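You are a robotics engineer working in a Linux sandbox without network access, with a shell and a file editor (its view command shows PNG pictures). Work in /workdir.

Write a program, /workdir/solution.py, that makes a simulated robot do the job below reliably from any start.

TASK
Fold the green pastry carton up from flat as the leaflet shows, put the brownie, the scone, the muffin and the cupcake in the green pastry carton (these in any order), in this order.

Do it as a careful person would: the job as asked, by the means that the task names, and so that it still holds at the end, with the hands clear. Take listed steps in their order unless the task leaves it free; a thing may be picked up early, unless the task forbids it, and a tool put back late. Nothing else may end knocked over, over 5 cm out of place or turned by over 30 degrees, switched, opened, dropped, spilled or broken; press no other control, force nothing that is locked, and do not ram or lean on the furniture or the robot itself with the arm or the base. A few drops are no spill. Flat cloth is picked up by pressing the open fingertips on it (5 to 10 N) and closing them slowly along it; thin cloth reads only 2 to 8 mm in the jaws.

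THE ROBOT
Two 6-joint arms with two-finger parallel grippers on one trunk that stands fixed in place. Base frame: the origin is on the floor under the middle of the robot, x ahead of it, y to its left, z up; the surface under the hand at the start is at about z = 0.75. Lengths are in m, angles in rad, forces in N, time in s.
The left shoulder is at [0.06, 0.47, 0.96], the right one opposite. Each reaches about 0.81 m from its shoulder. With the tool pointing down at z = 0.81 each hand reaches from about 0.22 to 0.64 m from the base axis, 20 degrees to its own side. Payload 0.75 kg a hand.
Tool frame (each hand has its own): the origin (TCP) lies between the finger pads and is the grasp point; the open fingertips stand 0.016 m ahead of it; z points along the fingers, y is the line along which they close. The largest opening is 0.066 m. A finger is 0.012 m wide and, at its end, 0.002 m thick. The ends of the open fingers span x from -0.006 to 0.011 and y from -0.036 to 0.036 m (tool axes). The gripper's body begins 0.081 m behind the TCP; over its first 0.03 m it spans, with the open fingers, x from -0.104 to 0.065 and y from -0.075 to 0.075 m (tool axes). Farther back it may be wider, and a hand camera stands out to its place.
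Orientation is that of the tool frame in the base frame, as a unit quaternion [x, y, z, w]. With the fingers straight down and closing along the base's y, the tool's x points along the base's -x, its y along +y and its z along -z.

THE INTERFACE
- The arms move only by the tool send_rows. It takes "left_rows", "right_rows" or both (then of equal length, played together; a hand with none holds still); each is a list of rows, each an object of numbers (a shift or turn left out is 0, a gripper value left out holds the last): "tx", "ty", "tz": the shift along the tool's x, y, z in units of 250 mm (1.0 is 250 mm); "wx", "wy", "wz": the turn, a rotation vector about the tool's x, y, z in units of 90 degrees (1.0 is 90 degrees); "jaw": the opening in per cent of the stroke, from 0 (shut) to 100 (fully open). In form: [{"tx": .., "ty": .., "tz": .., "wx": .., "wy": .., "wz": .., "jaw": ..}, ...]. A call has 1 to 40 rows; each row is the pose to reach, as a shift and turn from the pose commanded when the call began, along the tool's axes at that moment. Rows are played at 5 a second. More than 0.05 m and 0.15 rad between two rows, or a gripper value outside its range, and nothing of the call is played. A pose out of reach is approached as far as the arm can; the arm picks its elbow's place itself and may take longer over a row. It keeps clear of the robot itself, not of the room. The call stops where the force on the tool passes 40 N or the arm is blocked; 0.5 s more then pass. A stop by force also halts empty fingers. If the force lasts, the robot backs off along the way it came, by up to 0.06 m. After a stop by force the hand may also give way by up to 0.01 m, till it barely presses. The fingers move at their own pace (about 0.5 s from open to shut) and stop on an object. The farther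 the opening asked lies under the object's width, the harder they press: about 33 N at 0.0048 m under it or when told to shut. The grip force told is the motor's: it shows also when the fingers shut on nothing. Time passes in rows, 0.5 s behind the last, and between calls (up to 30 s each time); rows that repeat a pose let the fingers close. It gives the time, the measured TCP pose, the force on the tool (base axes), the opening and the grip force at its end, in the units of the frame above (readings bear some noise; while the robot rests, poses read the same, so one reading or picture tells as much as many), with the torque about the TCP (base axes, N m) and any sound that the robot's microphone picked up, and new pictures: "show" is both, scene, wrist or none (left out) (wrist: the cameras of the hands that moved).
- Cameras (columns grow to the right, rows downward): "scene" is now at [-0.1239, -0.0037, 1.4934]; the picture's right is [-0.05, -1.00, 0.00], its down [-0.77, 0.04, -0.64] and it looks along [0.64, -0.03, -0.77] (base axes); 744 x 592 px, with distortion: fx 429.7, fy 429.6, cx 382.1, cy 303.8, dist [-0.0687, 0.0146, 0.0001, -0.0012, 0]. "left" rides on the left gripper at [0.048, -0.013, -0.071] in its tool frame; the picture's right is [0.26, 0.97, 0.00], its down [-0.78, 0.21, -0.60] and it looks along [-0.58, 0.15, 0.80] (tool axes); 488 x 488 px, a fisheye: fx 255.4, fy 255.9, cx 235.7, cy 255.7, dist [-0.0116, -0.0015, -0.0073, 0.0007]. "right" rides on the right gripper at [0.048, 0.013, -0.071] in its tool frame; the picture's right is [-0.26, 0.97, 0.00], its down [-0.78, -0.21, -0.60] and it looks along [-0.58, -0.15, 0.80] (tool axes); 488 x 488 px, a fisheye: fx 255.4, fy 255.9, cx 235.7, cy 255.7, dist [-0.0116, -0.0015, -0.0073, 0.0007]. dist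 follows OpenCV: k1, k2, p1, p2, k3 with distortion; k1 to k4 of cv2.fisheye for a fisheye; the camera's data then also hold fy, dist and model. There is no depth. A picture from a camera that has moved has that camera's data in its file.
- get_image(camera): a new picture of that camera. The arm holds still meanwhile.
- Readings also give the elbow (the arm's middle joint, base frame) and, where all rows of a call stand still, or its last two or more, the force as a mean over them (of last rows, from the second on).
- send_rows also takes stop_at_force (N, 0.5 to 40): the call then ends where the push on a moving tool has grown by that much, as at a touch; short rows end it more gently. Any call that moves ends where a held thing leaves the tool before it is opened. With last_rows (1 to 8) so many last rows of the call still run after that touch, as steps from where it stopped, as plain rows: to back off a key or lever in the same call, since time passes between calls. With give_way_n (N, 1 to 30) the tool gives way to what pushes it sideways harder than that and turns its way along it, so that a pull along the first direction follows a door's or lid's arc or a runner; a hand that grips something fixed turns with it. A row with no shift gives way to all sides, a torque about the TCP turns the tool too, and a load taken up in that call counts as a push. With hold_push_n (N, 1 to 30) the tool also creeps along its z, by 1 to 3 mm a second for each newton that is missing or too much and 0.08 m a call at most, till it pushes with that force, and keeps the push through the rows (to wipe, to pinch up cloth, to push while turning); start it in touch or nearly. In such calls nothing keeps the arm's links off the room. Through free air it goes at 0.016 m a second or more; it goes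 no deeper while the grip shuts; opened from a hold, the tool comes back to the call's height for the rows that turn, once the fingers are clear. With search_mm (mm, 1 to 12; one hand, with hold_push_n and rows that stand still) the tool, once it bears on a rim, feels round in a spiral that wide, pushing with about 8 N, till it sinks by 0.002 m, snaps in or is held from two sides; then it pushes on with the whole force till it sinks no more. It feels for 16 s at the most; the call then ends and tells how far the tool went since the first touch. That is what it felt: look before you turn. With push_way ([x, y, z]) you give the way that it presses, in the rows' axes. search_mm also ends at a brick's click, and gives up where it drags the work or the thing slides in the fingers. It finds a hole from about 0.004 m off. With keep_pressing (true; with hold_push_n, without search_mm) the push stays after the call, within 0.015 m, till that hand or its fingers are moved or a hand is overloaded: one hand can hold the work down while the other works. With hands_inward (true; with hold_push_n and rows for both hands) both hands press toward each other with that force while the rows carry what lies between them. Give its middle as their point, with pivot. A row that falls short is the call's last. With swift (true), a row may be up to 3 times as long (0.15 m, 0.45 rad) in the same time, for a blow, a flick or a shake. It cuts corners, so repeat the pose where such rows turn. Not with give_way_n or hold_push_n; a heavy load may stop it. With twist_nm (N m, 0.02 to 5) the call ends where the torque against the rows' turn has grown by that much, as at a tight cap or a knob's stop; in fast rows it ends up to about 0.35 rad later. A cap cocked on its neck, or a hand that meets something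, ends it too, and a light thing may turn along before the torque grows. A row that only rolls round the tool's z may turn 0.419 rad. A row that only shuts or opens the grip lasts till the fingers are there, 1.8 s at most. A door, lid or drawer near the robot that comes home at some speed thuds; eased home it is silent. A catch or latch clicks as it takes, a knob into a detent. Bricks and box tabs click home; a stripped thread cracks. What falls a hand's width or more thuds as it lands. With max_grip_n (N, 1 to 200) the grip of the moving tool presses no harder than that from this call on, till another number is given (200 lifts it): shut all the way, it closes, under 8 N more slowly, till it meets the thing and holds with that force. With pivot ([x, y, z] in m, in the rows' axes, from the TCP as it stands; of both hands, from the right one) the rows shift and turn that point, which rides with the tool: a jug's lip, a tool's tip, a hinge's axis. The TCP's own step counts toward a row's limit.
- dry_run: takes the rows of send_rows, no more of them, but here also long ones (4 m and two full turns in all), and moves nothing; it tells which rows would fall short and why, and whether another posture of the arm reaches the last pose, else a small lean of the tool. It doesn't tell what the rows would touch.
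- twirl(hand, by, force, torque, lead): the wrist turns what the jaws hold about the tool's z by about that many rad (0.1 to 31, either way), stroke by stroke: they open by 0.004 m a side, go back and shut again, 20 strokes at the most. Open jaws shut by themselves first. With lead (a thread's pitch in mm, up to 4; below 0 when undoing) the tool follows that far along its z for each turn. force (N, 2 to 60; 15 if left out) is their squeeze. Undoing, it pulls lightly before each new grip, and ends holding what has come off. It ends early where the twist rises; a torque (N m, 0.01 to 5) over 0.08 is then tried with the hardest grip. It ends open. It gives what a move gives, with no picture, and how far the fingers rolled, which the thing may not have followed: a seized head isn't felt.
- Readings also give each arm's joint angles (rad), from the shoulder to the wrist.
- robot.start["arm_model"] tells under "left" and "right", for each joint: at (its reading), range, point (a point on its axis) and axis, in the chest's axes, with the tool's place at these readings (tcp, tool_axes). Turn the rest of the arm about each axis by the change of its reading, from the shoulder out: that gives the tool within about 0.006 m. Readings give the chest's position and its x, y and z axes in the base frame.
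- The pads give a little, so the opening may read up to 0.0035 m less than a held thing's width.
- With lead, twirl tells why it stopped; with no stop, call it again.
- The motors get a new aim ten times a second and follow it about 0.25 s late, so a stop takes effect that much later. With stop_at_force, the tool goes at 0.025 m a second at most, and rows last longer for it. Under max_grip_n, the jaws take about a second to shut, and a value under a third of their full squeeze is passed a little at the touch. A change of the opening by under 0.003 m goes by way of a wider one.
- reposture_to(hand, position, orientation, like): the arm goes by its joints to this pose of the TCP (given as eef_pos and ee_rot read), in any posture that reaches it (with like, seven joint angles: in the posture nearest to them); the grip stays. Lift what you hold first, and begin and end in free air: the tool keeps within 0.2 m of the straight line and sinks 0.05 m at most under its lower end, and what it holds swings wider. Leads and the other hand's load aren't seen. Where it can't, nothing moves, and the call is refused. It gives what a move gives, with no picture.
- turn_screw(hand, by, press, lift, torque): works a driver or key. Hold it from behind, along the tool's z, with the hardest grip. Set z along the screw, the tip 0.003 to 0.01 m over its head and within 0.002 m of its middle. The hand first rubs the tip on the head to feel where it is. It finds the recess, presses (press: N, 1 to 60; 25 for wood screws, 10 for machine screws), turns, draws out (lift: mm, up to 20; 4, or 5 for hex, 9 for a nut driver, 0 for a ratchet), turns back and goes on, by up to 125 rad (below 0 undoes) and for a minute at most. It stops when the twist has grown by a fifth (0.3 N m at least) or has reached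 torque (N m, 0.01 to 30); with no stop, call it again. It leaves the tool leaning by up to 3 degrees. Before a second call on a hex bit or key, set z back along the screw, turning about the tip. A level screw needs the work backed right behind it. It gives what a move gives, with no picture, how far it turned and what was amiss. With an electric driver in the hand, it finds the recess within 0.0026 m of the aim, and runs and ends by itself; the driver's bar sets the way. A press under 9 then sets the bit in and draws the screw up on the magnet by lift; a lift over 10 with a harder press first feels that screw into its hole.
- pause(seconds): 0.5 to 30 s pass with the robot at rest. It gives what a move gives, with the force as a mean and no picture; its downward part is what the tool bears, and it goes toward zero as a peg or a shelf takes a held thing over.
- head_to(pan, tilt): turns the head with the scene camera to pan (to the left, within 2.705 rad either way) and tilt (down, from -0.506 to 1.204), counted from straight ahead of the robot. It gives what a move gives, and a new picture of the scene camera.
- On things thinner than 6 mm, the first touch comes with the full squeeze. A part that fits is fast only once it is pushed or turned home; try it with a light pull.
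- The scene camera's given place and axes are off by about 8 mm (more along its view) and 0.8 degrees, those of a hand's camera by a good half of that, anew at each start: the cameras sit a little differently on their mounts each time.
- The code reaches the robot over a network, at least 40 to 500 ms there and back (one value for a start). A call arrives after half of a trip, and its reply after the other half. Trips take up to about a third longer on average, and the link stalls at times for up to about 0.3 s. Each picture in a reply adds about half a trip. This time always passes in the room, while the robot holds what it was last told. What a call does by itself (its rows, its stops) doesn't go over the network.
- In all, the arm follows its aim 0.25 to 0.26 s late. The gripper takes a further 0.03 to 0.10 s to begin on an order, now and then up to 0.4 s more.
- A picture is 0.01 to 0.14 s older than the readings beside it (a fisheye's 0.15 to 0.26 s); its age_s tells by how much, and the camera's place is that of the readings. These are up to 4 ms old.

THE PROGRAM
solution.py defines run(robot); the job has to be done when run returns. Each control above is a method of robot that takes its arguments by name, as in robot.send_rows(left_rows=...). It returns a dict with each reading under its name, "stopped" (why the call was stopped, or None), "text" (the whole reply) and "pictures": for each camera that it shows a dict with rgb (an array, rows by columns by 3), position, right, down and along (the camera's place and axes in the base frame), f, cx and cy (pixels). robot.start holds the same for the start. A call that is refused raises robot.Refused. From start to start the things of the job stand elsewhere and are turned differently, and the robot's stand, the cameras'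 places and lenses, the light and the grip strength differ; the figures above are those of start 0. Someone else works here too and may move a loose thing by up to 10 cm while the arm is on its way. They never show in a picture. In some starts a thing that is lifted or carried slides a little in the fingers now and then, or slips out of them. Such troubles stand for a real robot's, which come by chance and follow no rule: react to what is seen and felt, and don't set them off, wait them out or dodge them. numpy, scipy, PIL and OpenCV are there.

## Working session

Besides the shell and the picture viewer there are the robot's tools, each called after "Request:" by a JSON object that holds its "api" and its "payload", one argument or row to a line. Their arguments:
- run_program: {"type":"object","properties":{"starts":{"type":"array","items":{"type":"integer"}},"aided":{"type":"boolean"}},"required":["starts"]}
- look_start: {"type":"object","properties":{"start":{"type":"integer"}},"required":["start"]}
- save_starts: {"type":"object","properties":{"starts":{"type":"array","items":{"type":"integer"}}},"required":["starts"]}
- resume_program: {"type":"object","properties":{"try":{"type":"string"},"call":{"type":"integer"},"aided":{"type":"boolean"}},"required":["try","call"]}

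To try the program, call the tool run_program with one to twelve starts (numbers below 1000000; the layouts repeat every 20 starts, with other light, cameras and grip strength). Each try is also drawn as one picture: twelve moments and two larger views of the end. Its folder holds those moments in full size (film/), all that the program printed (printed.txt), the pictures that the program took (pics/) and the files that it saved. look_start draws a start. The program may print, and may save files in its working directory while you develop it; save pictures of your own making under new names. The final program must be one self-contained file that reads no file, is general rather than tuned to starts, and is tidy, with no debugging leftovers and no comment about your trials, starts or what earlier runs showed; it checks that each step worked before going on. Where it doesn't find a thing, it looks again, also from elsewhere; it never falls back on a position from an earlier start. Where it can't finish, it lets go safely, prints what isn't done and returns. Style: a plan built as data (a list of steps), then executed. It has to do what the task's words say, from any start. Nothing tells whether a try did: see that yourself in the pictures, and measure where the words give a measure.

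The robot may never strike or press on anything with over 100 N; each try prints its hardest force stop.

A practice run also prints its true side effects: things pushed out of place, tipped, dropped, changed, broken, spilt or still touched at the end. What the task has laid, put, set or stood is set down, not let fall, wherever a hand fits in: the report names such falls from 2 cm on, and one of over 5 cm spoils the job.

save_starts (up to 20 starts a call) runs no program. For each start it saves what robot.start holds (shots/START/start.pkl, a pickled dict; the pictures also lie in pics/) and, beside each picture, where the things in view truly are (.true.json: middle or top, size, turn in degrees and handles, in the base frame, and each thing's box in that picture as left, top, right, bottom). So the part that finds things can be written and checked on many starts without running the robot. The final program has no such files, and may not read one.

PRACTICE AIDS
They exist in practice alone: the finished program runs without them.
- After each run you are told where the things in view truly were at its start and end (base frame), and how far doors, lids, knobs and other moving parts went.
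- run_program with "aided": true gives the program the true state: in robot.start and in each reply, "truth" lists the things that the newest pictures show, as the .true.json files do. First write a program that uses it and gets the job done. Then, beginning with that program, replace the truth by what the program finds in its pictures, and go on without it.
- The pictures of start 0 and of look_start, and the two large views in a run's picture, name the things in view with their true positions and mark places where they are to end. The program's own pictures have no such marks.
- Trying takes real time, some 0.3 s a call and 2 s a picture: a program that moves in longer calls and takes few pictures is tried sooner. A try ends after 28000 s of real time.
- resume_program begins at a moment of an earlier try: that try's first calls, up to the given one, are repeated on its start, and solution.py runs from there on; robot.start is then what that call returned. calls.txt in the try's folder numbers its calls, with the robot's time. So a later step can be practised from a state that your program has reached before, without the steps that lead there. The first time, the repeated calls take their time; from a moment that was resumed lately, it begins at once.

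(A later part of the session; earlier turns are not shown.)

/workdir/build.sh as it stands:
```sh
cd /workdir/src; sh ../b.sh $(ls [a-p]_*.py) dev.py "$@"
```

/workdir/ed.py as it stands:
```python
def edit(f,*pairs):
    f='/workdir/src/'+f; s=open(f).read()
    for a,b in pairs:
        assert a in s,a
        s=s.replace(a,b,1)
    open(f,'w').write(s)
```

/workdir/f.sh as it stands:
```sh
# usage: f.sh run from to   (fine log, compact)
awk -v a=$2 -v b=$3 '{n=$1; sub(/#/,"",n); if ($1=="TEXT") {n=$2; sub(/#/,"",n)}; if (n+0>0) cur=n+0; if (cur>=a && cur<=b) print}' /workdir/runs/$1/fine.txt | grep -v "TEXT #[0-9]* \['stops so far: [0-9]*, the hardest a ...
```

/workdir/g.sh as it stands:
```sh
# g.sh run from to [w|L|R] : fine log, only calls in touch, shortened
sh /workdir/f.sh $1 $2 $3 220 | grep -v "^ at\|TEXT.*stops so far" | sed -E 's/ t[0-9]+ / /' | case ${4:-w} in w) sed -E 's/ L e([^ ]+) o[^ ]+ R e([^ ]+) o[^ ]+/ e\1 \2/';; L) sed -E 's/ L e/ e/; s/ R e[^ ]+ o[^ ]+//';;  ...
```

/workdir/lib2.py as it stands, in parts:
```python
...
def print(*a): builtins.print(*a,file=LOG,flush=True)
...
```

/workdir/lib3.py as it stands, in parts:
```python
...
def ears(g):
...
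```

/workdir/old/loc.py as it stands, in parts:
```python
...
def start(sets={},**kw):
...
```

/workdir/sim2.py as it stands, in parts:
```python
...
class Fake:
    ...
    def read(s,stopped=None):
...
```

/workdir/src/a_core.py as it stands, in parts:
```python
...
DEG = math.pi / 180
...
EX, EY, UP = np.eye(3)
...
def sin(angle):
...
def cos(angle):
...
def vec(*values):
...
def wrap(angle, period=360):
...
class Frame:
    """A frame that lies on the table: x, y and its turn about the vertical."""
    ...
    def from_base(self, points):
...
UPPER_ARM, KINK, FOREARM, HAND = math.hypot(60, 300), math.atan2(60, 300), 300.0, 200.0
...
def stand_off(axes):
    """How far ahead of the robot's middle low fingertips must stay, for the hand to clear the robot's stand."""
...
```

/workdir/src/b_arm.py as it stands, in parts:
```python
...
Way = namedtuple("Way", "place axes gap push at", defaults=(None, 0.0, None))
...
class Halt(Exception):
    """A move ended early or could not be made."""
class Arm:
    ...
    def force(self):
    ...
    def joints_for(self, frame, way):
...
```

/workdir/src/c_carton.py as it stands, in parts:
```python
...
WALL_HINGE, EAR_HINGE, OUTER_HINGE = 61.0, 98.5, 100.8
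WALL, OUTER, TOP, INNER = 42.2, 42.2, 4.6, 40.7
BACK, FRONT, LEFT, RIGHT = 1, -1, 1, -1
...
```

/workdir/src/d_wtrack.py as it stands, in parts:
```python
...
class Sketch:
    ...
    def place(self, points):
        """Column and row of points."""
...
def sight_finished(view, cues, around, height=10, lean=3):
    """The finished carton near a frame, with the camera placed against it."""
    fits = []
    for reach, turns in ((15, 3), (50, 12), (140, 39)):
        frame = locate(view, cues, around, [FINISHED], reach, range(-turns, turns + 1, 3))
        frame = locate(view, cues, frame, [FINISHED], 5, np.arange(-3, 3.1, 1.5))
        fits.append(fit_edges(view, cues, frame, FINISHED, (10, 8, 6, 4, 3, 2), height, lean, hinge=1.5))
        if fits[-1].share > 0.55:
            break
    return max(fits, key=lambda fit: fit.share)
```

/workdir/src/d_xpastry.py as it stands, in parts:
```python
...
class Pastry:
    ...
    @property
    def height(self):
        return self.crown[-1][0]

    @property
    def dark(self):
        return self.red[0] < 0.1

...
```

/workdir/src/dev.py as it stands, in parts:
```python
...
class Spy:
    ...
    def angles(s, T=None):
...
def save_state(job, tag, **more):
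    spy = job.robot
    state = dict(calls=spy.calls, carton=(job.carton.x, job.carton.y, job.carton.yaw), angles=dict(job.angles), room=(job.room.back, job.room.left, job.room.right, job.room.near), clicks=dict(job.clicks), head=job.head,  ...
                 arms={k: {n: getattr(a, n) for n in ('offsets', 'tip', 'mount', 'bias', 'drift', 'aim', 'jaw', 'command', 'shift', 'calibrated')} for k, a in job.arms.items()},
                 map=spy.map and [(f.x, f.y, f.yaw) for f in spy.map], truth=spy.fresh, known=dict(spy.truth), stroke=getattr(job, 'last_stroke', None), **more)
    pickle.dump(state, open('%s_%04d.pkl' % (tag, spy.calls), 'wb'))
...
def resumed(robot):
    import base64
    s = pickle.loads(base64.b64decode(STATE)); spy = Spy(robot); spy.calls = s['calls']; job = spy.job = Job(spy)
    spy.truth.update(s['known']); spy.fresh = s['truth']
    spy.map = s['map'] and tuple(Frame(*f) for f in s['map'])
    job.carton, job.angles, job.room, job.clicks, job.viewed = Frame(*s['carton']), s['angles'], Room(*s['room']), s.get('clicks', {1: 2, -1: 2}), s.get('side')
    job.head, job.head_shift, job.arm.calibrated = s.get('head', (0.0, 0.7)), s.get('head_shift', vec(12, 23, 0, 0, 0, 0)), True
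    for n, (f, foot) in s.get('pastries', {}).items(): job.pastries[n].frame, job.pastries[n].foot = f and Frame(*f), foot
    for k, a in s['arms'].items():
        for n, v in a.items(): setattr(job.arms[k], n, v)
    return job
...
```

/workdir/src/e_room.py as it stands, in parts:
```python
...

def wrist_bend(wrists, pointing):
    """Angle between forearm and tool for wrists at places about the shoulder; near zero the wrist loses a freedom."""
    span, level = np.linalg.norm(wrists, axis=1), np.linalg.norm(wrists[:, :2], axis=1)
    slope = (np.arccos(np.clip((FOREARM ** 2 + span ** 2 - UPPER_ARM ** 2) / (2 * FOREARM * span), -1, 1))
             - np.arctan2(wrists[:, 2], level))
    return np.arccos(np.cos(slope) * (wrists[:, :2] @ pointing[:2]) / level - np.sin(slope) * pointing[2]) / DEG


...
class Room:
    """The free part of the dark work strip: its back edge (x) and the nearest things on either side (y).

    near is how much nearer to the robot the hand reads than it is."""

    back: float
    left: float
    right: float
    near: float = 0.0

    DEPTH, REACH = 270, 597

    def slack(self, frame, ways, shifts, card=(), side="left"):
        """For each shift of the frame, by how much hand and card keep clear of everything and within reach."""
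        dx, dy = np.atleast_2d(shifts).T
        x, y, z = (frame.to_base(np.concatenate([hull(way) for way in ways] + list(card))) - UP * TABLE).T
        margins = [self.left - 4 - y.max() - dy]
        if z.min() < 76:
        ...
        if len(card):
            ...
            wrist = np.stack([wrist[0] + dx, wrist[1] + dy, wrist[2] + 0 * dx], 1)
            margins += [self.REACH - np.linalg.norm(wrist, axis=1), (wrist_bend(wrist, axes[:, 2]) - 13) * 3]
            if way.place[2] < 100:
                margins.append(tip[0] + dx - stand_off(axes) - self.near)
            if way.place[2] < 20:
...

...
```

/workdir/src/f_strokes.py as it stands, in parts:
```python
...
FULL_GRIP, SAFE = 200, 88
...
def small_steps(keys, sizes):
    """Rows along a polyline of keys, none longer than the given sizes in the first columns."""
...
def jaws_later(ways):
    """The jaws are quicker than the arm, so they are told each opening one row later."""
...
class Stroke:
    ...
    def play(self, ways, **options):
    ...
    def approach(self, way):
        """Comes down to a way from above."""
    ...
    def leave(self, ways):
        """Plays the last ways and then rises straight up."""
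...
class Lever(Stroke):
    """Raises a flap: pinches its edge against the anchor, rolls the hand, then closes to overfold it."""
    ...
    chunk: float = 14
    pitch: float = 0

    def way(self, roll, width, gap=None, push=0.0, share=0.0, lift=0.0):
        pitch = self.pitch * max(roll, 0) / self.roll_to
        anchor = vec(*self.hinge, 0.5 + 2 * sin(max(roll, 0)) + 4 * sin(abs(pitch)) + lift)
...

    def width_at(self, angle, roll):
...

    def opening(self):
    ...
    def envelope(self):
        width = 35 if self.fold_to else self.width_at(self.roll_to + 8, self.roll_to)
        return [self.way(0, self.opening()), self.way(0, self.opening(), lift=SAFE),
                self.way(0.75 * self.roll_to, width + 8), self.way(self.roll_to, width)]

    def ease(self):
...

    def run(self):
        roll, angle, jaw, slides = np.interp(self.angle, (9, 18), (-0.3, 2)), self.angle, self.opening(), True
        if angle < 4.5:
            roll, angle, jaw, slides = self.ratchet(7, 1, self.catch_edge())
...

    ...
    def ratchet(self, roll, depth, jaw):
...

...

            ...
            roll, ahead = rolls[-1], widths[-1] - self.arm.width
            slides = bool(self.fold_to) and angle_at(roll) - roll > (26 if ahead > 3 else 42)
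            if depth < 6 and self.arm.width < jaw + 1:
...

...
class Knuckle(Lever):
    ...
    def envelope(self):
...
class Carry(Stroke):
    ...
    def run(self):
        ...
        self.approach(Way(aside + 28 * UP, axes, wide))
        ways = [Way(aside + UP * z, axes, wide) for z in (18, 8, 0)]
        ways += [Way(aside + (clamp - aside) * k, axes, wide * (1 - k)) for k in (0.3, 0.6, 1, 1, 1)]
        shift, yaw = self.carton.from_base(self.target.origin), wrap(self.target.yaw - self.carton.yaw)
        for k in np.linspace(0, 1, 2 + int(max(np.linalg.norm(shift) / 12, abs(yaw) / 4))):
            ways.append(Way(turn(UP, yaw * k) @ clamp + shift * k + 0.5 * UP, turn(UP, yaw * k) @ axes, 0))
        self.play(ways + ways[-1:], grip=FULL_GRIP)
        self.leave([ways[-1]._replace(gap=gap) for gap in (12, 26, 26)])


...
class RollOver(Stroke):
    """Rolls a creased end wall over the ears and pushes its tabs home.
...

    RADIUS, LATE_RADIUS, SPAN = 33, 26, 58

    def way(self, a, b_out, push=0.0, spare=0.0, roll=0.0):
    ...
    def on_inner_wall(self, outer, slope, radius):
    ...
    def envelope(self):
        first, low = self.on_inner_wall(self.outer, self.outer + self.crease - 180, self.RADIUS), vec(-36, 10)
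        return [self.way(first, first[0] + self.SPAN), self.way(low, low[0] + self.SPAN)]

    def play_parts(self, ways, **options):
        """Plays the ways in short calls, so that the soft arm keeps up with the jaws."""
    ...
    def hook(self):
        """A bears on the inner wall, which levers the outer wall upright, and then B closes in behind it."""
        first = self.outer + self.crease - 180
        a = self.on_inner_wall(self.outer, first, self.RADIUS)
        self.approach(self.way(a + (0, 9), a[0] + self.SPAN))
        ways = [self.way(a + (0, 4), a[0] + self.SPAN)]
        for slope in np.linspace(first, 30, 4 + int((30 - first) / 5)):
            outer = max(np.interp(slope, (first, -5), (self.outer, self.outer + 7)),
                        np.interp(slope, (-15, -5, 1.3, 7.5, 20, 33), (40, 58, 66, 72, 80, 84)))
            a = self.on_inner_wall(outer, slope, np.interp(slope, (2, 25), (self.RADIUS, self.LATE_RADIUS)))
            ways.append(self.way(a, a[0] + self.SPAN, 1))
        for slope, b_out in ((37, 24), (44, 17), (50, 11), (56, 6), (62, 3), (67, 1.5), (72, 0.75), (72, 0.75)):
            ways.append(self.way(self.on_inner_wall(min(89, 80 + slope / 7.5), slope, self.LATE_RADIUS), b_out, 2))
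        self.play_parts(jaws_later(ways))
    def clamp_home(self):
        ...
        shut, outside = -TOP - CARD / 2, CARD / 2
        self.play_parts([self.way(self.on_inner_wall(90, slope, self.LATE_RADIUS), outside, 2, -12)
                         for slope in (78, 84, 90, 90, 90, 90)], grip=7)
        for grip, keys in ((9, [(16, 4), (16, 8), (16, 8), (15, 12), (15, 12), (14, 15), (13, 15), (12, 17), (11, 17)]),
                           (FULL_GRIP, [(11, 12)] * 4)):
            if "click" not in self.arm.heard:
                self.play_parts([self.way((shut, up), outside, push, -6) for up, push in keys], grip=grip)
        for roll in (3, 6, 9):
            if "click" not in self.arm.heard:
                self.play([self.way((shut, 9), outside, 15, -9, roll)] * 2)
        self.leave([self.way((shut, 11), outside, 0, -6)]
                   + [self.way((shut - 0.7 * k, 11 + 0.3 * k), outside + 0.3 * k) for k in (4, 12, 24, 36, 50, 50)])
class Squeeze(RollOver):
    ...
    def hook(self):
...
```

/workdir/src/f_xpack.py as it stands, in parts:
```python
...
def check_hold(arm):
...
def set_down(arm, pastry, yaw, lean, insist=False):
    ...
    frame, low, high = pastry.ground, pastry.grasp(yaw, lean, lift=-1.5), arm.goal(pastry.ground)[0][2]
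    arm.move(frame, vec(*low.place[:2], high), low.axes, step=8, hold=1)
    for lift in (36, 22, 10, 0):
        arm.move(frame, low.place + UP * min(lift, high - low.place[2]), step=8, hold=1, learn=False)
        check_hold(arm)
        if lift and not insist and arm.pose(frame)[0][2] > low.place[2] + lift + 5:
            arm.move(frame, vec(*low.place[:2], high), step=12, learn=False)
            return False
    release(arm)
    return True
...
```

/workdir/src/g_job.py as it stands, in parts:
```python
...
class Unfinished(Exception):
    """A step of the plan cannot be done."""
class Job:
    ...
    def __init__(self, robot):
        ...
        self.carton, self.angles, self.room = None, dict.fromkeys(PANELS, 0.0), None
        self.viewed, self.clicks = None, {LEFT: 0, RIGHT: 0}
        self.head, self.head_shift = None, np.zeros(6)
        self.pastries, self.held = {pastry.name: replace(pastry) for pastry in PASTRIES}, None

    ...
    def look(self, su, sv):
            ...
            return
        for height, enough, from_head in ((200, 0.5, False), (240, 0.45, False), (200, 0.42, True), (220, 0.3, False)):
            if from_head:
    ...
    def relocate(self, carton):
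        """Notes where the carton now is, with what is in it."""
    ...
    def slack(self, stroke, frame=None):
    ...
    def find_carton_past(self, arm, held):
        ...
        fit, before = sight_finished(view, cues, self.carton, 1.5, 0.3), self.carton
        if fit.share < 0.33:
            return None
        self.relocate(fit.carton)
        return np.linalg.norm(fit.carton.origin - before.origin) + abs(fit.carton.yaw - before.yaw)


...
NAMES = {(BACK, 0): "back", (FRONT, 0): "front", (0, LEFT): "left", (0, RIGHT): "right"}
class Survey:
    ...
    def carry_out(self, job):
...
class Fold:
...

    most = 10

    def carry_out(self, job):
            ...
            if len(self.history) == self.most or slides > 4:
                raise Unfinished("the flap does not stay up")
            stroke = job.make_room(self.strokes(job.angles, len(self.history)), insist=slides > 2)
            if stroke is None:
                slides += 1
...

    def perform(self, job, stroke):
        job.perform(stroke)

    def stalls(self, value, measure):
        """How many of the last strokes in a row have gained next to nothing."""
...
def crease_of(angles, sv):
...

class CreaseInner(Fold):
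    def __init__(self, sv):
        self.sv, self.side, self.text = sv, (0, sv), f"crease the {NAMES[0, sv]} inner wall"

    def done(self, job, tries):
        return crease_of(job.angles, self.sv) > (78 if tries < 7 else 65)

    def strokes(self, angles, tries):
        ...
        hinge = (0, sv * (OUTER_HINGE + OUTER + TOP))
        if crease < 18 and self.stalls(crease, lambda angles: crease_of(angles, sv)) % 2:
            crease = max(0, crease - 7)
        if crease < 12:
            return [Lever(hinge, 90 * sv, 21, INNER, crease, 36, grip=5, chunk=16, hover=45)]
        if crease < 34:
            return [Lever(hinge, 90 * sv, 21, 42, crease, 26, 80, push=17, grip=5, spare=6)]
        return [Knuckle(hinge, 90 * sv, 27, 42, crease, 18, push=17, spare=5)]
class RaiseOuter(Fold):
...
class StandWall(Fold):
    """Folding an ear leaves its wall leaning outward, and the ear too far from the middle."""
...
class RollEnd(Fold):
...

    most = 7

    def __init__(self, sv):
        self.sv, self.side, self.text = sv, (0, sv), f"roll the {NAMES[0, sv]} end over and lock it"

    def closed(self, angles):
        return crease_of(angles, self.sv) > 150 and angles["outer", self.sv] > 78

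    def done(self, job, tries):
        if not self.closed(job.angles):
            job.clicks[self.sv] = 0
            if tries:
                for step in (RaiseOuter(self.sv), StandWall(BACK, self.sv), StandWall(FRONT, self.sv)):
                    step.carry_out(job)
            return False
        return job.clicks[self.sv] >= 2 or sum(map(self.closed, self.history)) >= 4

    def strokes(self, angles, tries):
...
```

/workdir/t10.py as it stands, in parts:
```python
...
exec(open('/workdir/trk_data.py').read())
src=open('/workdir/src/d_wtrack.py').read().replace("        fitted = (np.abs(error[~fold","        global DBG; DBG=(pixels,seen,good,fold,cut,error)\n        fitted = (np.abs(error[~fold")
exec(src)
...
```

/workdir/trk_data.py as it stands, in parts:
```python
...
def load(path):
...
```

```bash
cd /workdir; sh g.sh 062_start23 420 428 R | cut -c1-120; sh g.sh 062_start23 436 443 R | cut -c1-120; sh g.sh 062_start22 537 547 R | cut -c1-120;
```

```text
 #420 n2 [-0.3 -161.2 74.8] [-0.4 -103.5 74.7] w57.7 g0 F0,-2,4 W 88/86 e87/86 o58/41/30 c0,-1,-0
 #421 n4 [1.9 -153.8 61.3] [1.9 -96.1 61.3] w57.7 g0 F3,-6,-1 W 88/86 e87/86 o60/49/36 c1,-1,0
 #422 n4 [2.9 -148.7 54.6] [2.9 -91 54.1] w57.7 g0 F-0,-1,4 W 88/86 e87/86 o61/56/41 c1,-1,0
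 #423 n4 [2 -142.1 42.4] [2 -84.4 42.3] w57.7 g0 F0,-2,5 W 88/86 e87/87 o65/67/48 c0,-1,-0
 #424 n4 [1.8 -141.8 41.1] [1.9 -84.2 40.5] w57.6 g0 F1,-6,10 W 88/86 e88/88 o67/51/67 c0,-1,-0
 #425 n4 [2.5 -141.2 41] [2.5 -83.7 39.5] w57.5 g0 F2,-7,13 W 88/86 e89/89 o69/41/78 c0,-1,-0
 #426 n4 [4.4 -123.8 39.9] [4.6 -93 38.7] w30.8 g22 F-3,-2,31 W 88/86 e92/90 o73/18/103 c2,-9,-0
 #427 n4 [5 -121.6 38.2] [5.2 -94 37] w27.6 g27 F-4,1,33 W 88/87 e95/92 o76/11/110 c3,-9,-0
 #428 n4 [5.5 -121.8 38] [5.6 -94 37] w27.8 g7 F-13,15,34 W 88/87 e95/93 o77/14/108 c3,-10,-0
 #436 n3 [-0.7 -148.4 62.3] [-0.2 -90.4 61.9] w58.0 g0 F1,-2,3 W 90/88 e88/87 o63/40/64 c0,-0,0
 #437 n4 [1.1 -138.5 43.7] [1 -80.5 43.7] w58.0 g0 F0,-2,4 W 90/88 e88/88 o68/45/68 c1,0,0
 #438 n4 [0.5 -137 38.8] [0.3 -79 38.7] w58.0 g0 F1,-3,6 W 90/88 e89/88 o71/45/74 c1,0,0
 #439 n4 [1.5 -136.9 37.6] [1.2 -78.7 37.3] w58.2 g1 F-2,0,12 W 90/88 e89/89 o73/30/91 c1,0,0
 #440 n4 [1.7 -121.7 37.3] [1.7 -88.3 36.2] w33.4 g10 F-0,-5,14 W 90/88 e89/93 o75/17/104 c3,-8,0
 #441 n4 [2.3 -97.1 19] [2.2 -85.8 19] w11.3 g2 F-0,1,3 W 90/89 e90/90 o89/69/100 c2,5,0
 #442 n1 [2.3 -97.3 19] [2.2 -85.5 19] w11.8 g1 F-2,3,3 W 90/89 e90/90 o89/69/99 c2,5,0
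 #443 n4 [1.6 -97.6 16.4] [1.6 -91.6 16.4] w6.0 g8 F-4,9,5 W 90/88 e90/90 o90/73/107 c1,4,0
 #537 n3 [1.4 -154.4 71.8] [1.1 -96.4 71.8] w58.0 g0 F2,-3,4 W 86/86 e86/86 o59/42/39 c-0,0,0
 #538 n4 [-2.3 -148.3 50.9] [-2.1 -90.3 51.4] w58.0 g0 F11,-19,-3 W 86/86 e86/86 o61/53/51 c-0,0,0
 #539 n4 [-1.8 -141.5 43.5] [-1.8 -83.5 43.9] w58.0 g0 F10,-17,-3 W 86/86 e87/87 o67/59/55 c-0,0,0
 #540 n4 [-2.1 -139.2 40.6] [-1.7 -81.2 40.7] w58.0 g0 F8,-14,1 W 86/86 e87/92 o71/56/61 c-0,-0,0
 #541 n4 [-0.9 -138.4 37.9] [-0.4 -80.2 37.7] w58.2 g1 F-5,8,8 W 86/87 e88/94 o75/44/77 c1,-1,0
 #542 n4 [-1.7 -116.2 20.6] [-1.5 -79 20.7] w37.2 g1 F8,-13,-3 W 86/89 e89/89 o84/64/68 c2,-11,0
 #543 n4 [-1.2 -105.5 15.4] [-1.1 -86.3 15.4] w19.2 g1 F-4,5,2 W 86/89 e89/89 o88/78/79 c2,-3,0
 #544 n2 [-0.5 -104.1 15.4] [-0.4 -90.7 15.4] w13.4 g1 F3,-5,1 W 86/89 e89/90 o89/78/89 c2,-1,0
 #545 n4 [-0.4 -100.5 15.4] [-0.4 -94.5 15.5] w6.0 g8 F-7,12,3 W 86/89 e90/90 o90/73/108 c1,2,0
 #546 n2 [-0.6 -100.2 14.4] [-0.6 -94.2 14.4] w6.0 g8 F-7,11,3 W 86/89 e90/90 o90/73/108 c1,2,0
 TEXT #547 ['heard: click, click']
 #547 n4 [-0.4 -101.6 12.4] [-0.4 -95.2 12.5] w6.4 g9 F-3,8,12 W 86/89 e90/90 o90/89/92 c2,1,0
```

```bash
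cd /workdir; sed -n '/^def chain/,/^def stand_off/p' src/a_core.py; sh g.sh 062_start34 344 349 L | cut -c1-120; python3 - <<'E'
exec(open('/workdir/trk_data.py').read())
c=load('runs/062_start34/look_0341.pkl'); arm=c.arm; C=Frame(*c.s['carton']); room=Room(*c.s['room'])
st=Lever((0,OUTER_HINGE),90,20,45,23,42,118,grip=7,hover=60,chunk=11,pitch=-14)
for r,w in ((0,60),(20,50),(31,43),(36,40),(42,35),(42,28),(42,20)):
    way=st.way(r,w); q=arm.joints_for(C,way); print(r,w,None if q is None else (q/DEG).round(),room.slack(C,[way],(0,0)).round())
E
```

```text
def chain(side, q):
    """TCP, tool axes, and a point on each joint's axis with its direction."""
    a = spin(UP * q[0])
    b = a @ spin(EY * q[1])
    c = b @ spin(EY * (q[2] - math.pi / 2))
    d = c @ spin(EX * q[3])
    e = d @ spin(EY * q[4])
    f = e @ spin(EX * q[5])
    root = shoulder(side)
    elbow = root + b @ vec(60, 0, 300)
    wrist = elbow + c[:, 0] * FOREARM
    return (wrist + f[:, 0] * HAND, f @ FLANGE_TO_TOOL, np.array([root, root, elbow, wrist, wrist, wrist]),
            np.array([UP, a[:, 1], a[:, 1], c[:, 0], d[:, 1], e[:, 0]]))


def solve(side, tcp, axes):
    """Joint angles for a pose of the TCP, or None where the arm cannot take it."""
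    w = tcp - HAND * axes[:, 2] - shoulder(side)
    span = np.linalg.norm(w)
    if not 100 < span < UPPER_ARM + FOREARM - 1:
        return None
    q1 = math.atan2(w[1], w[0])
    q2 = (math.atan2(math.hypot(w[0], w[1]), w[2]) - KINK
          - math.acos((UPPER_ARM ** 2 + span ** 2 - FOREARM ** 2) / (2 * UPPER_ARM * span)))
    q3 = math.pi + KINK - math.acos((UPPER_ARM ** 2 + FOREARM ** 2 - span ** 2) / (2 * UPPER_ARM * FOREARM))
    m = (spin(UP * q1) @ spin(EY * (q2 + q3 - math.pi / 2))).T @ axes @ FLANGE_TO_TOOL.T
    q = vec(q1, q2, q3, math.atan2(m[1, 0], -m[2, 0]), math.acos(np.clip(m[0, 0], -1, 1)), math.atan2(m[0, 1], m[0, 2]))
    return q if q[1] < 1.2 and q[2] > 0.3 and 0.15 < q[4] < 2.18 and max(abs(q[3]), abs(q[5])) < 3.03 else None


def stand_off(axes):
 #344 n15 [0.4 83 0.8] [0.8 137.2 3] w54.2 g3 F1,2,14 W 76/83 e77/78 o32/56/36 c-1,1,-0
 #345 n3 [0 83.1 2] [-0.8 128.3 11.6] w46.2 g0 F-2,6,18 W 76/80 e79/81 o57/56/36 c-1,1,-0
 #346 n7 [0.6 82.5 3.6] [0.1 110.3 24.9] w35.0 g0 F9,-3,25 W 77/79 e112/117 o95/45/35 c-2,1,-0
 HALT out of reach
 #347 n5 [-2 82 4.6] [-3.3 132 43.4] w63.3 g0 F10,-16,-6 W 77/79 e77/78 o47/45/35 c-1,-3,0
 #348 n2 [-2.7 82.5 20.3] [-3.9 132.6 59] w63.3 g0 F5,-8,-5 W 77/79 e77/78 o47/45/35 c-1,-3,0
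 #349 n3 [-1.4 82.2 87.1] [-2.7 132.4 125.7] w63.3 g0 F2,-3,-5 W 77/79 e77/78 o47/45/35 c-1,-3,0
0 60 [-44.  42.  84.   4.  54. -46.] [112.]
20 50 [-52.  51.  68.  21.  75. -60.] [67.]
31 43 [-55.  58.  56.  29.  87. -61.] [40.]
36 40 [-57.  62.  50.  32.  93. -60.] [29.]
42 35 [-58.  68.  41.  36. 101. -58.] [15.]
42 28 [-58.  69.  39.  36. 101. -58.] [12.]
42 20 None [10.]
```

```bash
cd /workdir; python3 - <<'E'
import pickle,glob
s=pickle.load(open(glob.glob('shots/*/start.pkl')[0],'rb'))
m=s['arm_model']['left']; print([j['range'] for j in m['joints']] if 'joints' in m else m)
E
sed -n 1,60p src/a_core.py
```

```text
{'at': [0.48607, -0.05777, 0.0, 1.7469, 0.00175, 1.47236, 0.48189], 'range': [[-3.05433, 3.05433], [-1.81514, 1.22173], [0.0, 0.0], [0.03491, 3.10669], [-3.05433, 3.05433], [-1.8326, 2.19911], [-3.05433, 3.05433]], 'point': [[0.06, 0.47, -0.048], [0.06, 0.47, 0.0], [0.06, 0.47, 0.0], [0.0973, 0.4503, 0.3029], [0.2729, 0.3575, 0.2793], [0.3607, 0.3112, 0.2675], [0.3587, 0.312, 0.1628]], 'axis': [[0.0, 0.0, -1.0], [0.4671, 0.8842, 0.0], [0.0, 0.0, 0.0], [0.4671, 0.8842, 0.0], [-0.878, 0.4639, 0.1181], [0.4669, 0.8843, -0.0018], [0.0184, -0.0077, 0.9998]], 'slides': [False, False, False, False, False, False, False], 'tcp': [0.3571, 0.3127, 0.0678], 'tool_axes': [[-0.9998, 0.003, 0.0176], [0.0032, 1.0, 0.0076], [-0.0176, 0.0077, -0.9998]]}
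"""Folds the flat pastry carton and packs the four pastries into it.

Lengths are in mm and angles in degrees, except for joint angles (rad).
"""
import itertools
import math
import re
from collections import namedtuple
from dataclasses import dataclass, replace

import cv2
import numpy as np
from scipy.optimize import least_squares
from scipy.spatial.transform import Rotation

# ---------------------------------------------------------------- geometry

DEG = math.pi / 180
TABLE = 750.0
EX, EY, UP = np.eye(3)
DOWN = np.diag([-1.0, 1.0, -1.0])


def sin(angle):
    return math.sin(angle * DEG)


def cos(angle):
    return math.cos(angle * DEG)


def atan2(y, x):
    return math.atan2(y, x) / DEG


def vec(*values):
    return np.array(values, float)


def heading(angle):
    return vec(cos(angle), sin(angle), 0)


def wrap(angle, period=360):
    return (angle + period / 2) % period - period / 2


def spin(vector):
    """Rotation matrix of a rotation vector (rad)."""
    return cv2.Rodrigues(np.asarray(vector, float))[0]


def spin_of(matrix):
    return Rotation.from_matrix(matrix).as_rotvec()


def turn(axis, angle):
    return spin(np.asarray(axis, float) * (angle * DEG))
```

```bash
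cd /workdir; python3 - <<'E'
from ed import edit
edit('e_room.py',
('''def wrist_bend(wrists, pointing):
    """Angle between forearm and tool for wrists at places about the shoulder; near zero the wrist loses a freedom."""
    span, level = np.linalg.norm(wrists, axis=1), np.linalg.norm(wrists[:, :2], axis=1)
    slope = (np.arccos(np.clip((FOREARM ** 2 + span ** 2 - UPPER_ARM ** 2) / (2 * FOREARM * span), -1, 1))
             - np.arctan2(wrists[:, 2], level))
    return np.arccos(np.cos(slope) * (wrists[:, :2] @ pointing[:2]) / level - np.sin(slope) * pointing[2]) / DEG
''','''def arm_margins(wrists, pointing):
    """For wrists at places about the shoulder, about how far they are from the arm's full stretch, from the
    shoulder's lowest pitch, and from a straight wrist, which has lost a freedom."""
    span, level = np.linalg.norm(wrists, axis=1), np.linalg.norm(wrists[:, :2], axis=1)
    rise = np.arctan2(wrists[:, 2], level)
    pitch, slope = (np.arccos(np.clip((near ** 2 + span ** 2 - far ** 2) / (2 * near * span), -1, 1)) + sign * rise
                    for near, far, sign in ((UPPER_ARM, FOREARM, 1), (FOREARM, UPPER_ARM, -1)))
    bend = np.arccos(np.cos(slope) * (wrists[:, :2] @ pointing[:2]) / level - np.sin(slope) * pointing[2])
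    return [597 - span, ((pitch + KINK) / DEG - 24) * 3, (bend / DEG - 13) * 3]
'''),
('    DEPTH, REACH = 270, 597\n','    DEPTH = 270\n'),
('''            margins += [self.REACH - np.linalg.norm(wrist, axis=1), (wrist_bend(wrist, axes[:, 2]) - 13) * 3]
''','''            margins += arm_margins(wrist, axes[:, 2])
'''),
('stand_off(axes) - self.near)','stand_off(axes) - 25 * max(0, axes[0, 2]) - self.near)'))
edit('f_strokes.py',
('''    pitch: float = 0

''','''    pitch: float = 0
    slides_at: float = 42

'''),
('(26 if ahead > 3 else 42)','(26 if ahead > 3 else self.slides_at)'),
('''        width = 35 if self.fold_to else self.width_at(self.roll_to + 8, self.roll_to)
        return [self.way(0, self.opening()), self.way(0, self.opening(), lift=SAFE),
                self.way(0.75 * self.roll_to, width + 8), self.way(self.roll_to, width)]''',
'''        width = 35 if self.fold_to else self.width_at(self.roll_to + 8, self.roll_to)
        last = min(width, self.width_at(self.fold_to or 0, self.roll_to))
        return [self.way(0, self.opening()), self.way(0, self.opening(), lift=SAFE), self.way(0.75 * self.roll_to, width + 8),
                self.way(self.roll_to, width), self.way(self.roll_to, last)]'''),
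('''        ways = [Way(aside + UP * z, axes, wide) for z in (18, 8, 0)]
        ways += [Way(aside + (clamp - aside) * k, axes, wide * (1 - k)) for k in (0.3, 0.6, 1, 1, 1)]
        shift, yaw = self.carton.from_base(self.target.origin), wrap(self.target.yaw - self.carton.yaw)
''','''        closing = [Way(aside + (clamp - aside) * k, axes, wide * (1 - k)) for k in (0, 0.3, 0.6, 1, 1, 1)]
        ways = [Way(aside + UP * z, axes, wide) for z in (18, 8)] + closing
        shift, yaw = self.carton.from_base(self.target.origin), wrap(self.target.yaw - self.carton.yaw)
'''),
('''        self.leave([ways[-1]._replace(gap=gap) for gap in (12, 26, 26)])
''','''        self.carton = self.target
        self.leave(jaws_later(closing[3::-1]) + closing[:1])
'''),
('''    RADIUS, LATE_RADIUS, SPAN = 33, 26, 58
''','''    RADIUS, SPAN = 26, 58
'''),
('''        first, low = self.on_inner_wall(self.outer, self.outer + self.crease - 180, self.RADIUS), vec(-36, 10)
''','''        first, low = self.on_inner_wall(self.outer, self.outer + self.crease - 180, self.RADIUS), vec(-36, 10)
'''),
('''        """A bears on the inner wall, which levers the outer wall upright, and then B closes in behind it."""
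        first = self.outer + self.crease - 180
        a = self.on_inner_wall(self.outer, first, self.RADIUS)
        self.approach(self.way(a + (0, 9), a[0] + self.SPAN))
        ways = [self.way(a + (0, 4), a[0] + self.SPAN)]
        for slope in np.linspace(first, 30, 4 + int((30 - first) / 5)):
            outer = max(np.interp(slope, (first, -5), (self.outer, self.outer + 7)),
                        np.interp(slope, (-15, -5, 1.3, 7.5, 20, 33), (40, 58, 66, 72, 80, 84)))
            a = self.on_inner_wall(outer, slope, np.interp(slope, (2, 25), (self.RADIUS, self.LATE_RADIUS)))
            ways.append(self.way(a, a[0] + self.SPAN, 1))
''','''        """A bears on the inner wall and draws the outer wall upright by it, before it comes down on the ears.
        Then B closes in behind the outer wall."""
        first = min(0, self.outer + self.crease - 180)
        radius = np.interp(first, (-40, -10), (27, 22))
        a = self.on_inner_wall(self.outer, first, radius)
        self.approach(self.way(a + (0, 9), a[0] + self.SPAN))
        ways = [self.way(a + (0, 4), a[0] + self.SPAN)]
        keys = [(self.outer, first, radius), (self.outer + 2, first + 10, radius), (74, max(-6, first + 12), 32),
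                (77, max(4, first + 16), 31), (81, 20, 29.5), (84, 30, 27.5)]
        for key in small_steps(keys, (2.2, 5)):
            a = self.on_inner_wall(*key)
            ways.append(self.way(a, a[0] + self.SPAN, 1))
'''),
('slope, self.LATE_RADIUS), b_out, 2))','slope, self.RADIUS), b_out, 2))'),
('''        self.play_parts([self.way(self.on_inner_wall(90, slope, self.LATE_RADIUS), outside, 2, -12)
                         for slope in (78, 84, 90, 90, 90, 90)], grip=7)
        for grip, keys in ((9, [(16, 4), (16, 8), (16, 8), (15, 12), (15, 12), (14, 15), (13, 15), (12, 17), (11, 17)]),
                           (FULL_GRIP, [(11, 12)] * 4)):
            if "click" not in self.arm.heard:
                self.play_parts([self.way((shut, up), outside, push, -6) for up, push in keys], grip=grip)
        for roll in (3, 6, 9):
            if "click" not in self.arm.heard:
                self.play([self.way((shut, 9), outside, 15, -9, roll)] * 2)
''','''        self.play_parts([self.way(self.on_inner_wall(90, slope, self.RADIUS), outside, 2, -12)
                         for slope in (78, 84, 90, 90, 90, 90)], grip=7)
        if self.height() > 28:
            raise Halt("the inner wall rests on the ears")
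        if self.arm.width > 8:
            self.play([self.way((shut, 17), outside, 0, -6)] * 4, grip=FULL_GRIP)
        for keys in (((16, 4), (16, 8), (16, 8), (15, 12)), ((15, 12), (14, 15)), ((13, 15),) * 2, ((11, 17),) * 2):
            if "click" not in self.arm.heard and self.height() > 9:
                self.play([self.way((shut, up), outside, push, -6) for up, push in keys], grip=9)
        for up, push, roll, rows in ((11, 12, 0, 4), (9, 15, 3, 2), (9, 15, 6, 2), (9, 15, 9, 2)):
            if "click" not in self.arm.heard:
                self.play([self.way((shut, up), outside, push, -9, roll)] * rows, grip=FULL_GRIP)
'''),
('''    def run(self):
        self.hook()
''','''    def height(self):
        return self.arm.pose(self.carton)[0][2]

    def run(self):
        self.hook()
'''))
edit('f_xpack.py',
('''    arm.move(frame, vec(*low.place[:2], high), low.axes, step=8, hold=1)
    for lift in (36, 22, 10, 0):
        arm.move(frame, low.place + UP * min(lift, high - low.place[2]), step=8, hold=1, learn=False)
        check_hold(arm)
        if lift and not insist and arm.pose(frame)[0][2] > low.place[2] + lift + 5:
            arm.move(frame, vec(*low.place[:2], high), step=12, learn=False)
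            return False
''','''    arm.move(frame, vec(*low.place[:2], high), low.axes, step=8, learn=False)
    borne = []
    for lift in (47, 33, 20, 9, 0):
        arm.move(frame, low.place + UP * lift, step=7, hold=1, learn=not borne)
        check_hold(arm)
        borne.append(vec(arm.pose(frame)[0][2] - lift, arm.force[2]))
        if lift and not insist and np.all(borne[-1] - borne[0] > (3.5, 3)):
            arm.move(frame, vec(*low.place[:2], high), step=12, learn=False)
            return False
'''))
edit('d_wtrack.py',
('''    return max(fits, key=lambda fit: fit.share)
''','''    return fits[int(np.argmax([fit.share - 0.1 * index for index, fit in enumerate(fits)]))]
'''))
edit('g_job.py',
('''        self.viewed, self.clicks = None, {LEFT: 0, RIGHT: 0}
        self.head, self.head_shift = None, np.zeros(6)
''','''        self.viewed, self.head, self.head_shift = None, None, np.zeros(6)
'''),
('((200, 0.5, False), (240, 0.45, False), (200, 0.42, True), (220, 0.3, False))','((200, 0.48, False), (240, 0.44, False), (200, 0.38, True), (220, 0.3, False))'),
('''        if fit.share < 0.33:
            return None
        self.relocate(fit.carton)
        return np.linalg.norm(fit.carton.origin - before.origin) + abs(fit.carton.yaw - before.yaw)
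''','''        off = np.linalg.norm(fit.carton.origin - before.origin) + abs(fit.carton.yaw - before.yaw)
        if fit.share < (0.24 if off < 10 else 0.36):
            return None
        self.relocate(fit.carton)
        return off
'''),
('''                raise Unfinished("the flap does not stay up")
''','''                raise Unfinished("the flap does not stay up")
            self.prepare(job)
'''),
('''    def perform(self, job, stroke):
        job.perform(stroke)

''','''    def prepare(self, job):
        """Makes good what the last stroke has undone."""

    def perform(self, job, stroke):
        job.perform(stroke)

'''),
('''class CreaseInner(Fold):
''','''class CreaseInner(Fold):
    most = 16

'''),
('(78 if tries < 7 else 65)','(78 if tries < 12 else 65)'),
('''        if crease < 18 and self.stalls(crease, lambda angles: crease_of(angles, sv)) % 2:
''','''        stalls = self.stalls(crease, lambda angles: crease_of(angles, sv))
        if crease < 18 and stalls % 2:
'''),
('''        if crease < 34:
            return [Lever(hinge, 90 * sv, 21, 42, crease, 26, 80, push=17, grip=5, spare=6)]''',
'''        if crease < (29 if stalls % 2 else 34):
            return [Lever(hinge, 90 * sv, 21, 42, crease, 26, 80, push=17, grip=5, spare=6, slides_at=28)]'''),
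('''        self.sv, self.side, self.text = sv, (0, sv), f"roll the {NAMES[0, sv]} end over and lock it"
''','''        self.sv, self.side, self.text = sv, (0, sv), f"roll the {NAMES[0, sv]} end over and lock it"
        self.clicks = 0
'''),
('> 150 and angles["outer", self.sv] > 78','> 145 and angles["outer", self.sv] > 74'),
('''        if not self.closed(job.angles):
            job.clicks[self.sv] = 0
            if tries:
                for step in (RaiseOuter(self.sv), StandWall(BACK, self.sv), StandWall(FRONT, self.sv)):
                    step.carry_out(job)
            return False
        return job.clicks[self.sv] >= 2 or sum(map(self.closed, self.history)) >= 4
''','''        return self.closed(job.angles) and (self.clicks >= 2 or sum(map(self.closed, self.history)) >= 4)

    def prepare(self, job):
        if not self.closed(job.angles):
            self.clicks = 0
            for step in (RaiseOuter(self.sv), StandWall(BACK, self.sv), StandWall(FRONT, self.sv)) if self.history else ():
                step.carry_out(job)
'''),
('''        job.perform(stroke)
        job.clicks[self.sv] += job.arm.heard.count("click")
''','''        if job.perform(stroke) or "click" in job.arm.heard:
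            job.angles = {name: 90 if name[0] != "wall" and name[-1] == self.sv else angle
                          for name, angle in job.angles.items()}
        self.clicks += job.arm.heard.count("click")
'''),
('    most = 7\n','    most = 10\n'))
edit('dev.py',
(' clicks=dict(job.clicks),',''),
('job.room, job.clicks, job.viewed','job.room, job.viewed'),
(" s.get('clicks', {1: 2, -1: 2}),",''))
E
python3 - <<'E'
exec(open('/workdir/trk_data.py').read())
c=load('runs/062_start34/look_0341.pkl'); arm=c.arm; C=Frame(*c.s['carton']); room=Room(*c.s['room'])
st=Lever((0,OUTER_HINGE),90,20,45,23,42,118,grip=7,hover=60,chunk=11,pitch=-14)
for r,w in ((0,60),(20,50),(31,43),(36,40),(42,35),(42,28),(42,20)):
    way=st.way(r,w); q=arm.joints_for(C,way); print(r,w,None if q is None else (q/DEG).round(),room.slack(C,[way],(0,0)).round())
print([round(w.gap) for w in st.envelope()],[round(w.gap) for w in Lever((61,0),0,41,WALL,60,34,158).envelope()])
class A:
    heard=''; width=6
    def hurry(s,f,w,**k): print('hurry',w.place)
    def move(s,f,p,**k): print('move',p)
    def follow(s,f,ways,**k): print(' | '.join('%.0f,%.0f w%.0f'%(abs(w.place[1])-w.gap/2-100.8,w.place[2],w.gap) for w in ways))
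    def pose(s,f): return vec(0,0,16),None
for o,cr in ((58,70),(62,106)):
    r=RollOver(-1,o,cr); r.arm,r.carton=A(),C; r.hook()
E
```

```text
0 60 [-44.  42.  84.   4.  54. -46.] [74.]
20 50 [-52.  51.  68.  21.  75. -60.] [48.]
31 43 [-55.  58.  56.  29.  87. -61.] [26.]
36 40 [-57.  62.  50.  32.  93. -60.] [15.]
42 35 [-58.  68.  41.  36. 101. -58.] [-2.]
42 28 [-58.  69.  39.  36. 101. -58.] [-5.]
42 20 None [-9.]
[65, 65, 43, 35, 23] [66, 66, 43, 35, 19]
hurry [   0.         -135.72182742   88.        ]
move [   0.         -135.72182742   71.85745501]
3,62 w58 | 0,60 w58 | -3,60 w58 | -7,59 w58
-10,57 w58 | -14,56 w58 | -17,54 w58 | -20,51 w58
-23,49 w58 | -24,46 w58 | -25,44 w58 | -25,41 w58
-25,38 w58 | -25,36 w58 | -25,34 w58 | -24,32 w58
-28,30 w58 | -25,27 w46 | -23,25 w37 | -21,23 w30
-18,21 w24 | -16,20 w19 | -14,19 w16 | -13,19 w13
-13,19 w13
hurry [   0.         -125.75001903   88.        ]
move [   0.         -125.75001903   56.44211462]
-5,46 w58 | -6,44 w58 | -10,45 w58 | -14,45 w58
-18,45 w58 | -21,46 w58 | -24,45 w58 | -25,43 w58
-25,41 w58 | -25,38 w58 | -25,36 w58 | -25,34 w58
-24,32 w58 | -28,30 w58 | -25,27 w46 | -23,25 w37
-21,23 w30 | -18,21 w24 | -16,20 w19 | -14,19 w16
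-13,19 w13 | -13,19 w13
```

```bash
cd /workdir; python3 - <<'E'
from ed import edit
edit('f_strokes.py',
('''        radius = np.interp(first, (-40, -10), (27, 22))
''','''        radius, push = np.interp(first, (-40, -15), (27, 22)), np.interp(first, (-40, -15), (1, 4))
'''),
('''(self.outer + 2, first + 10, radius), (74, max(-6, first + 12), 32),
                (77, max(4, first + 16), 31), (81, 20, 29.5), (84, 30, 27.5)]''',
'''(self.outer + 2, first + 12, radius), (74, max(-6, first + 16), 32),
                (77, max(4, first + 19), 31), (81, 20, 29), (84, 30, 27)]'''),
('''            ways.append(self.way(a, a[0] + self.SPAN, 1))
''','''            ways.append(self.way(a, a[0] + self.SPAN, push))
'''))
E
cat src/x3.py; sh build.sh x3.py; python3 -c "
import ast;ast.parse(open('/workdir/solution.py').read())"; python3 -m pyflakes solution.py 2>/dev/null | head
```

```text
def run(robot): dev_run(robot, PLAN)
```

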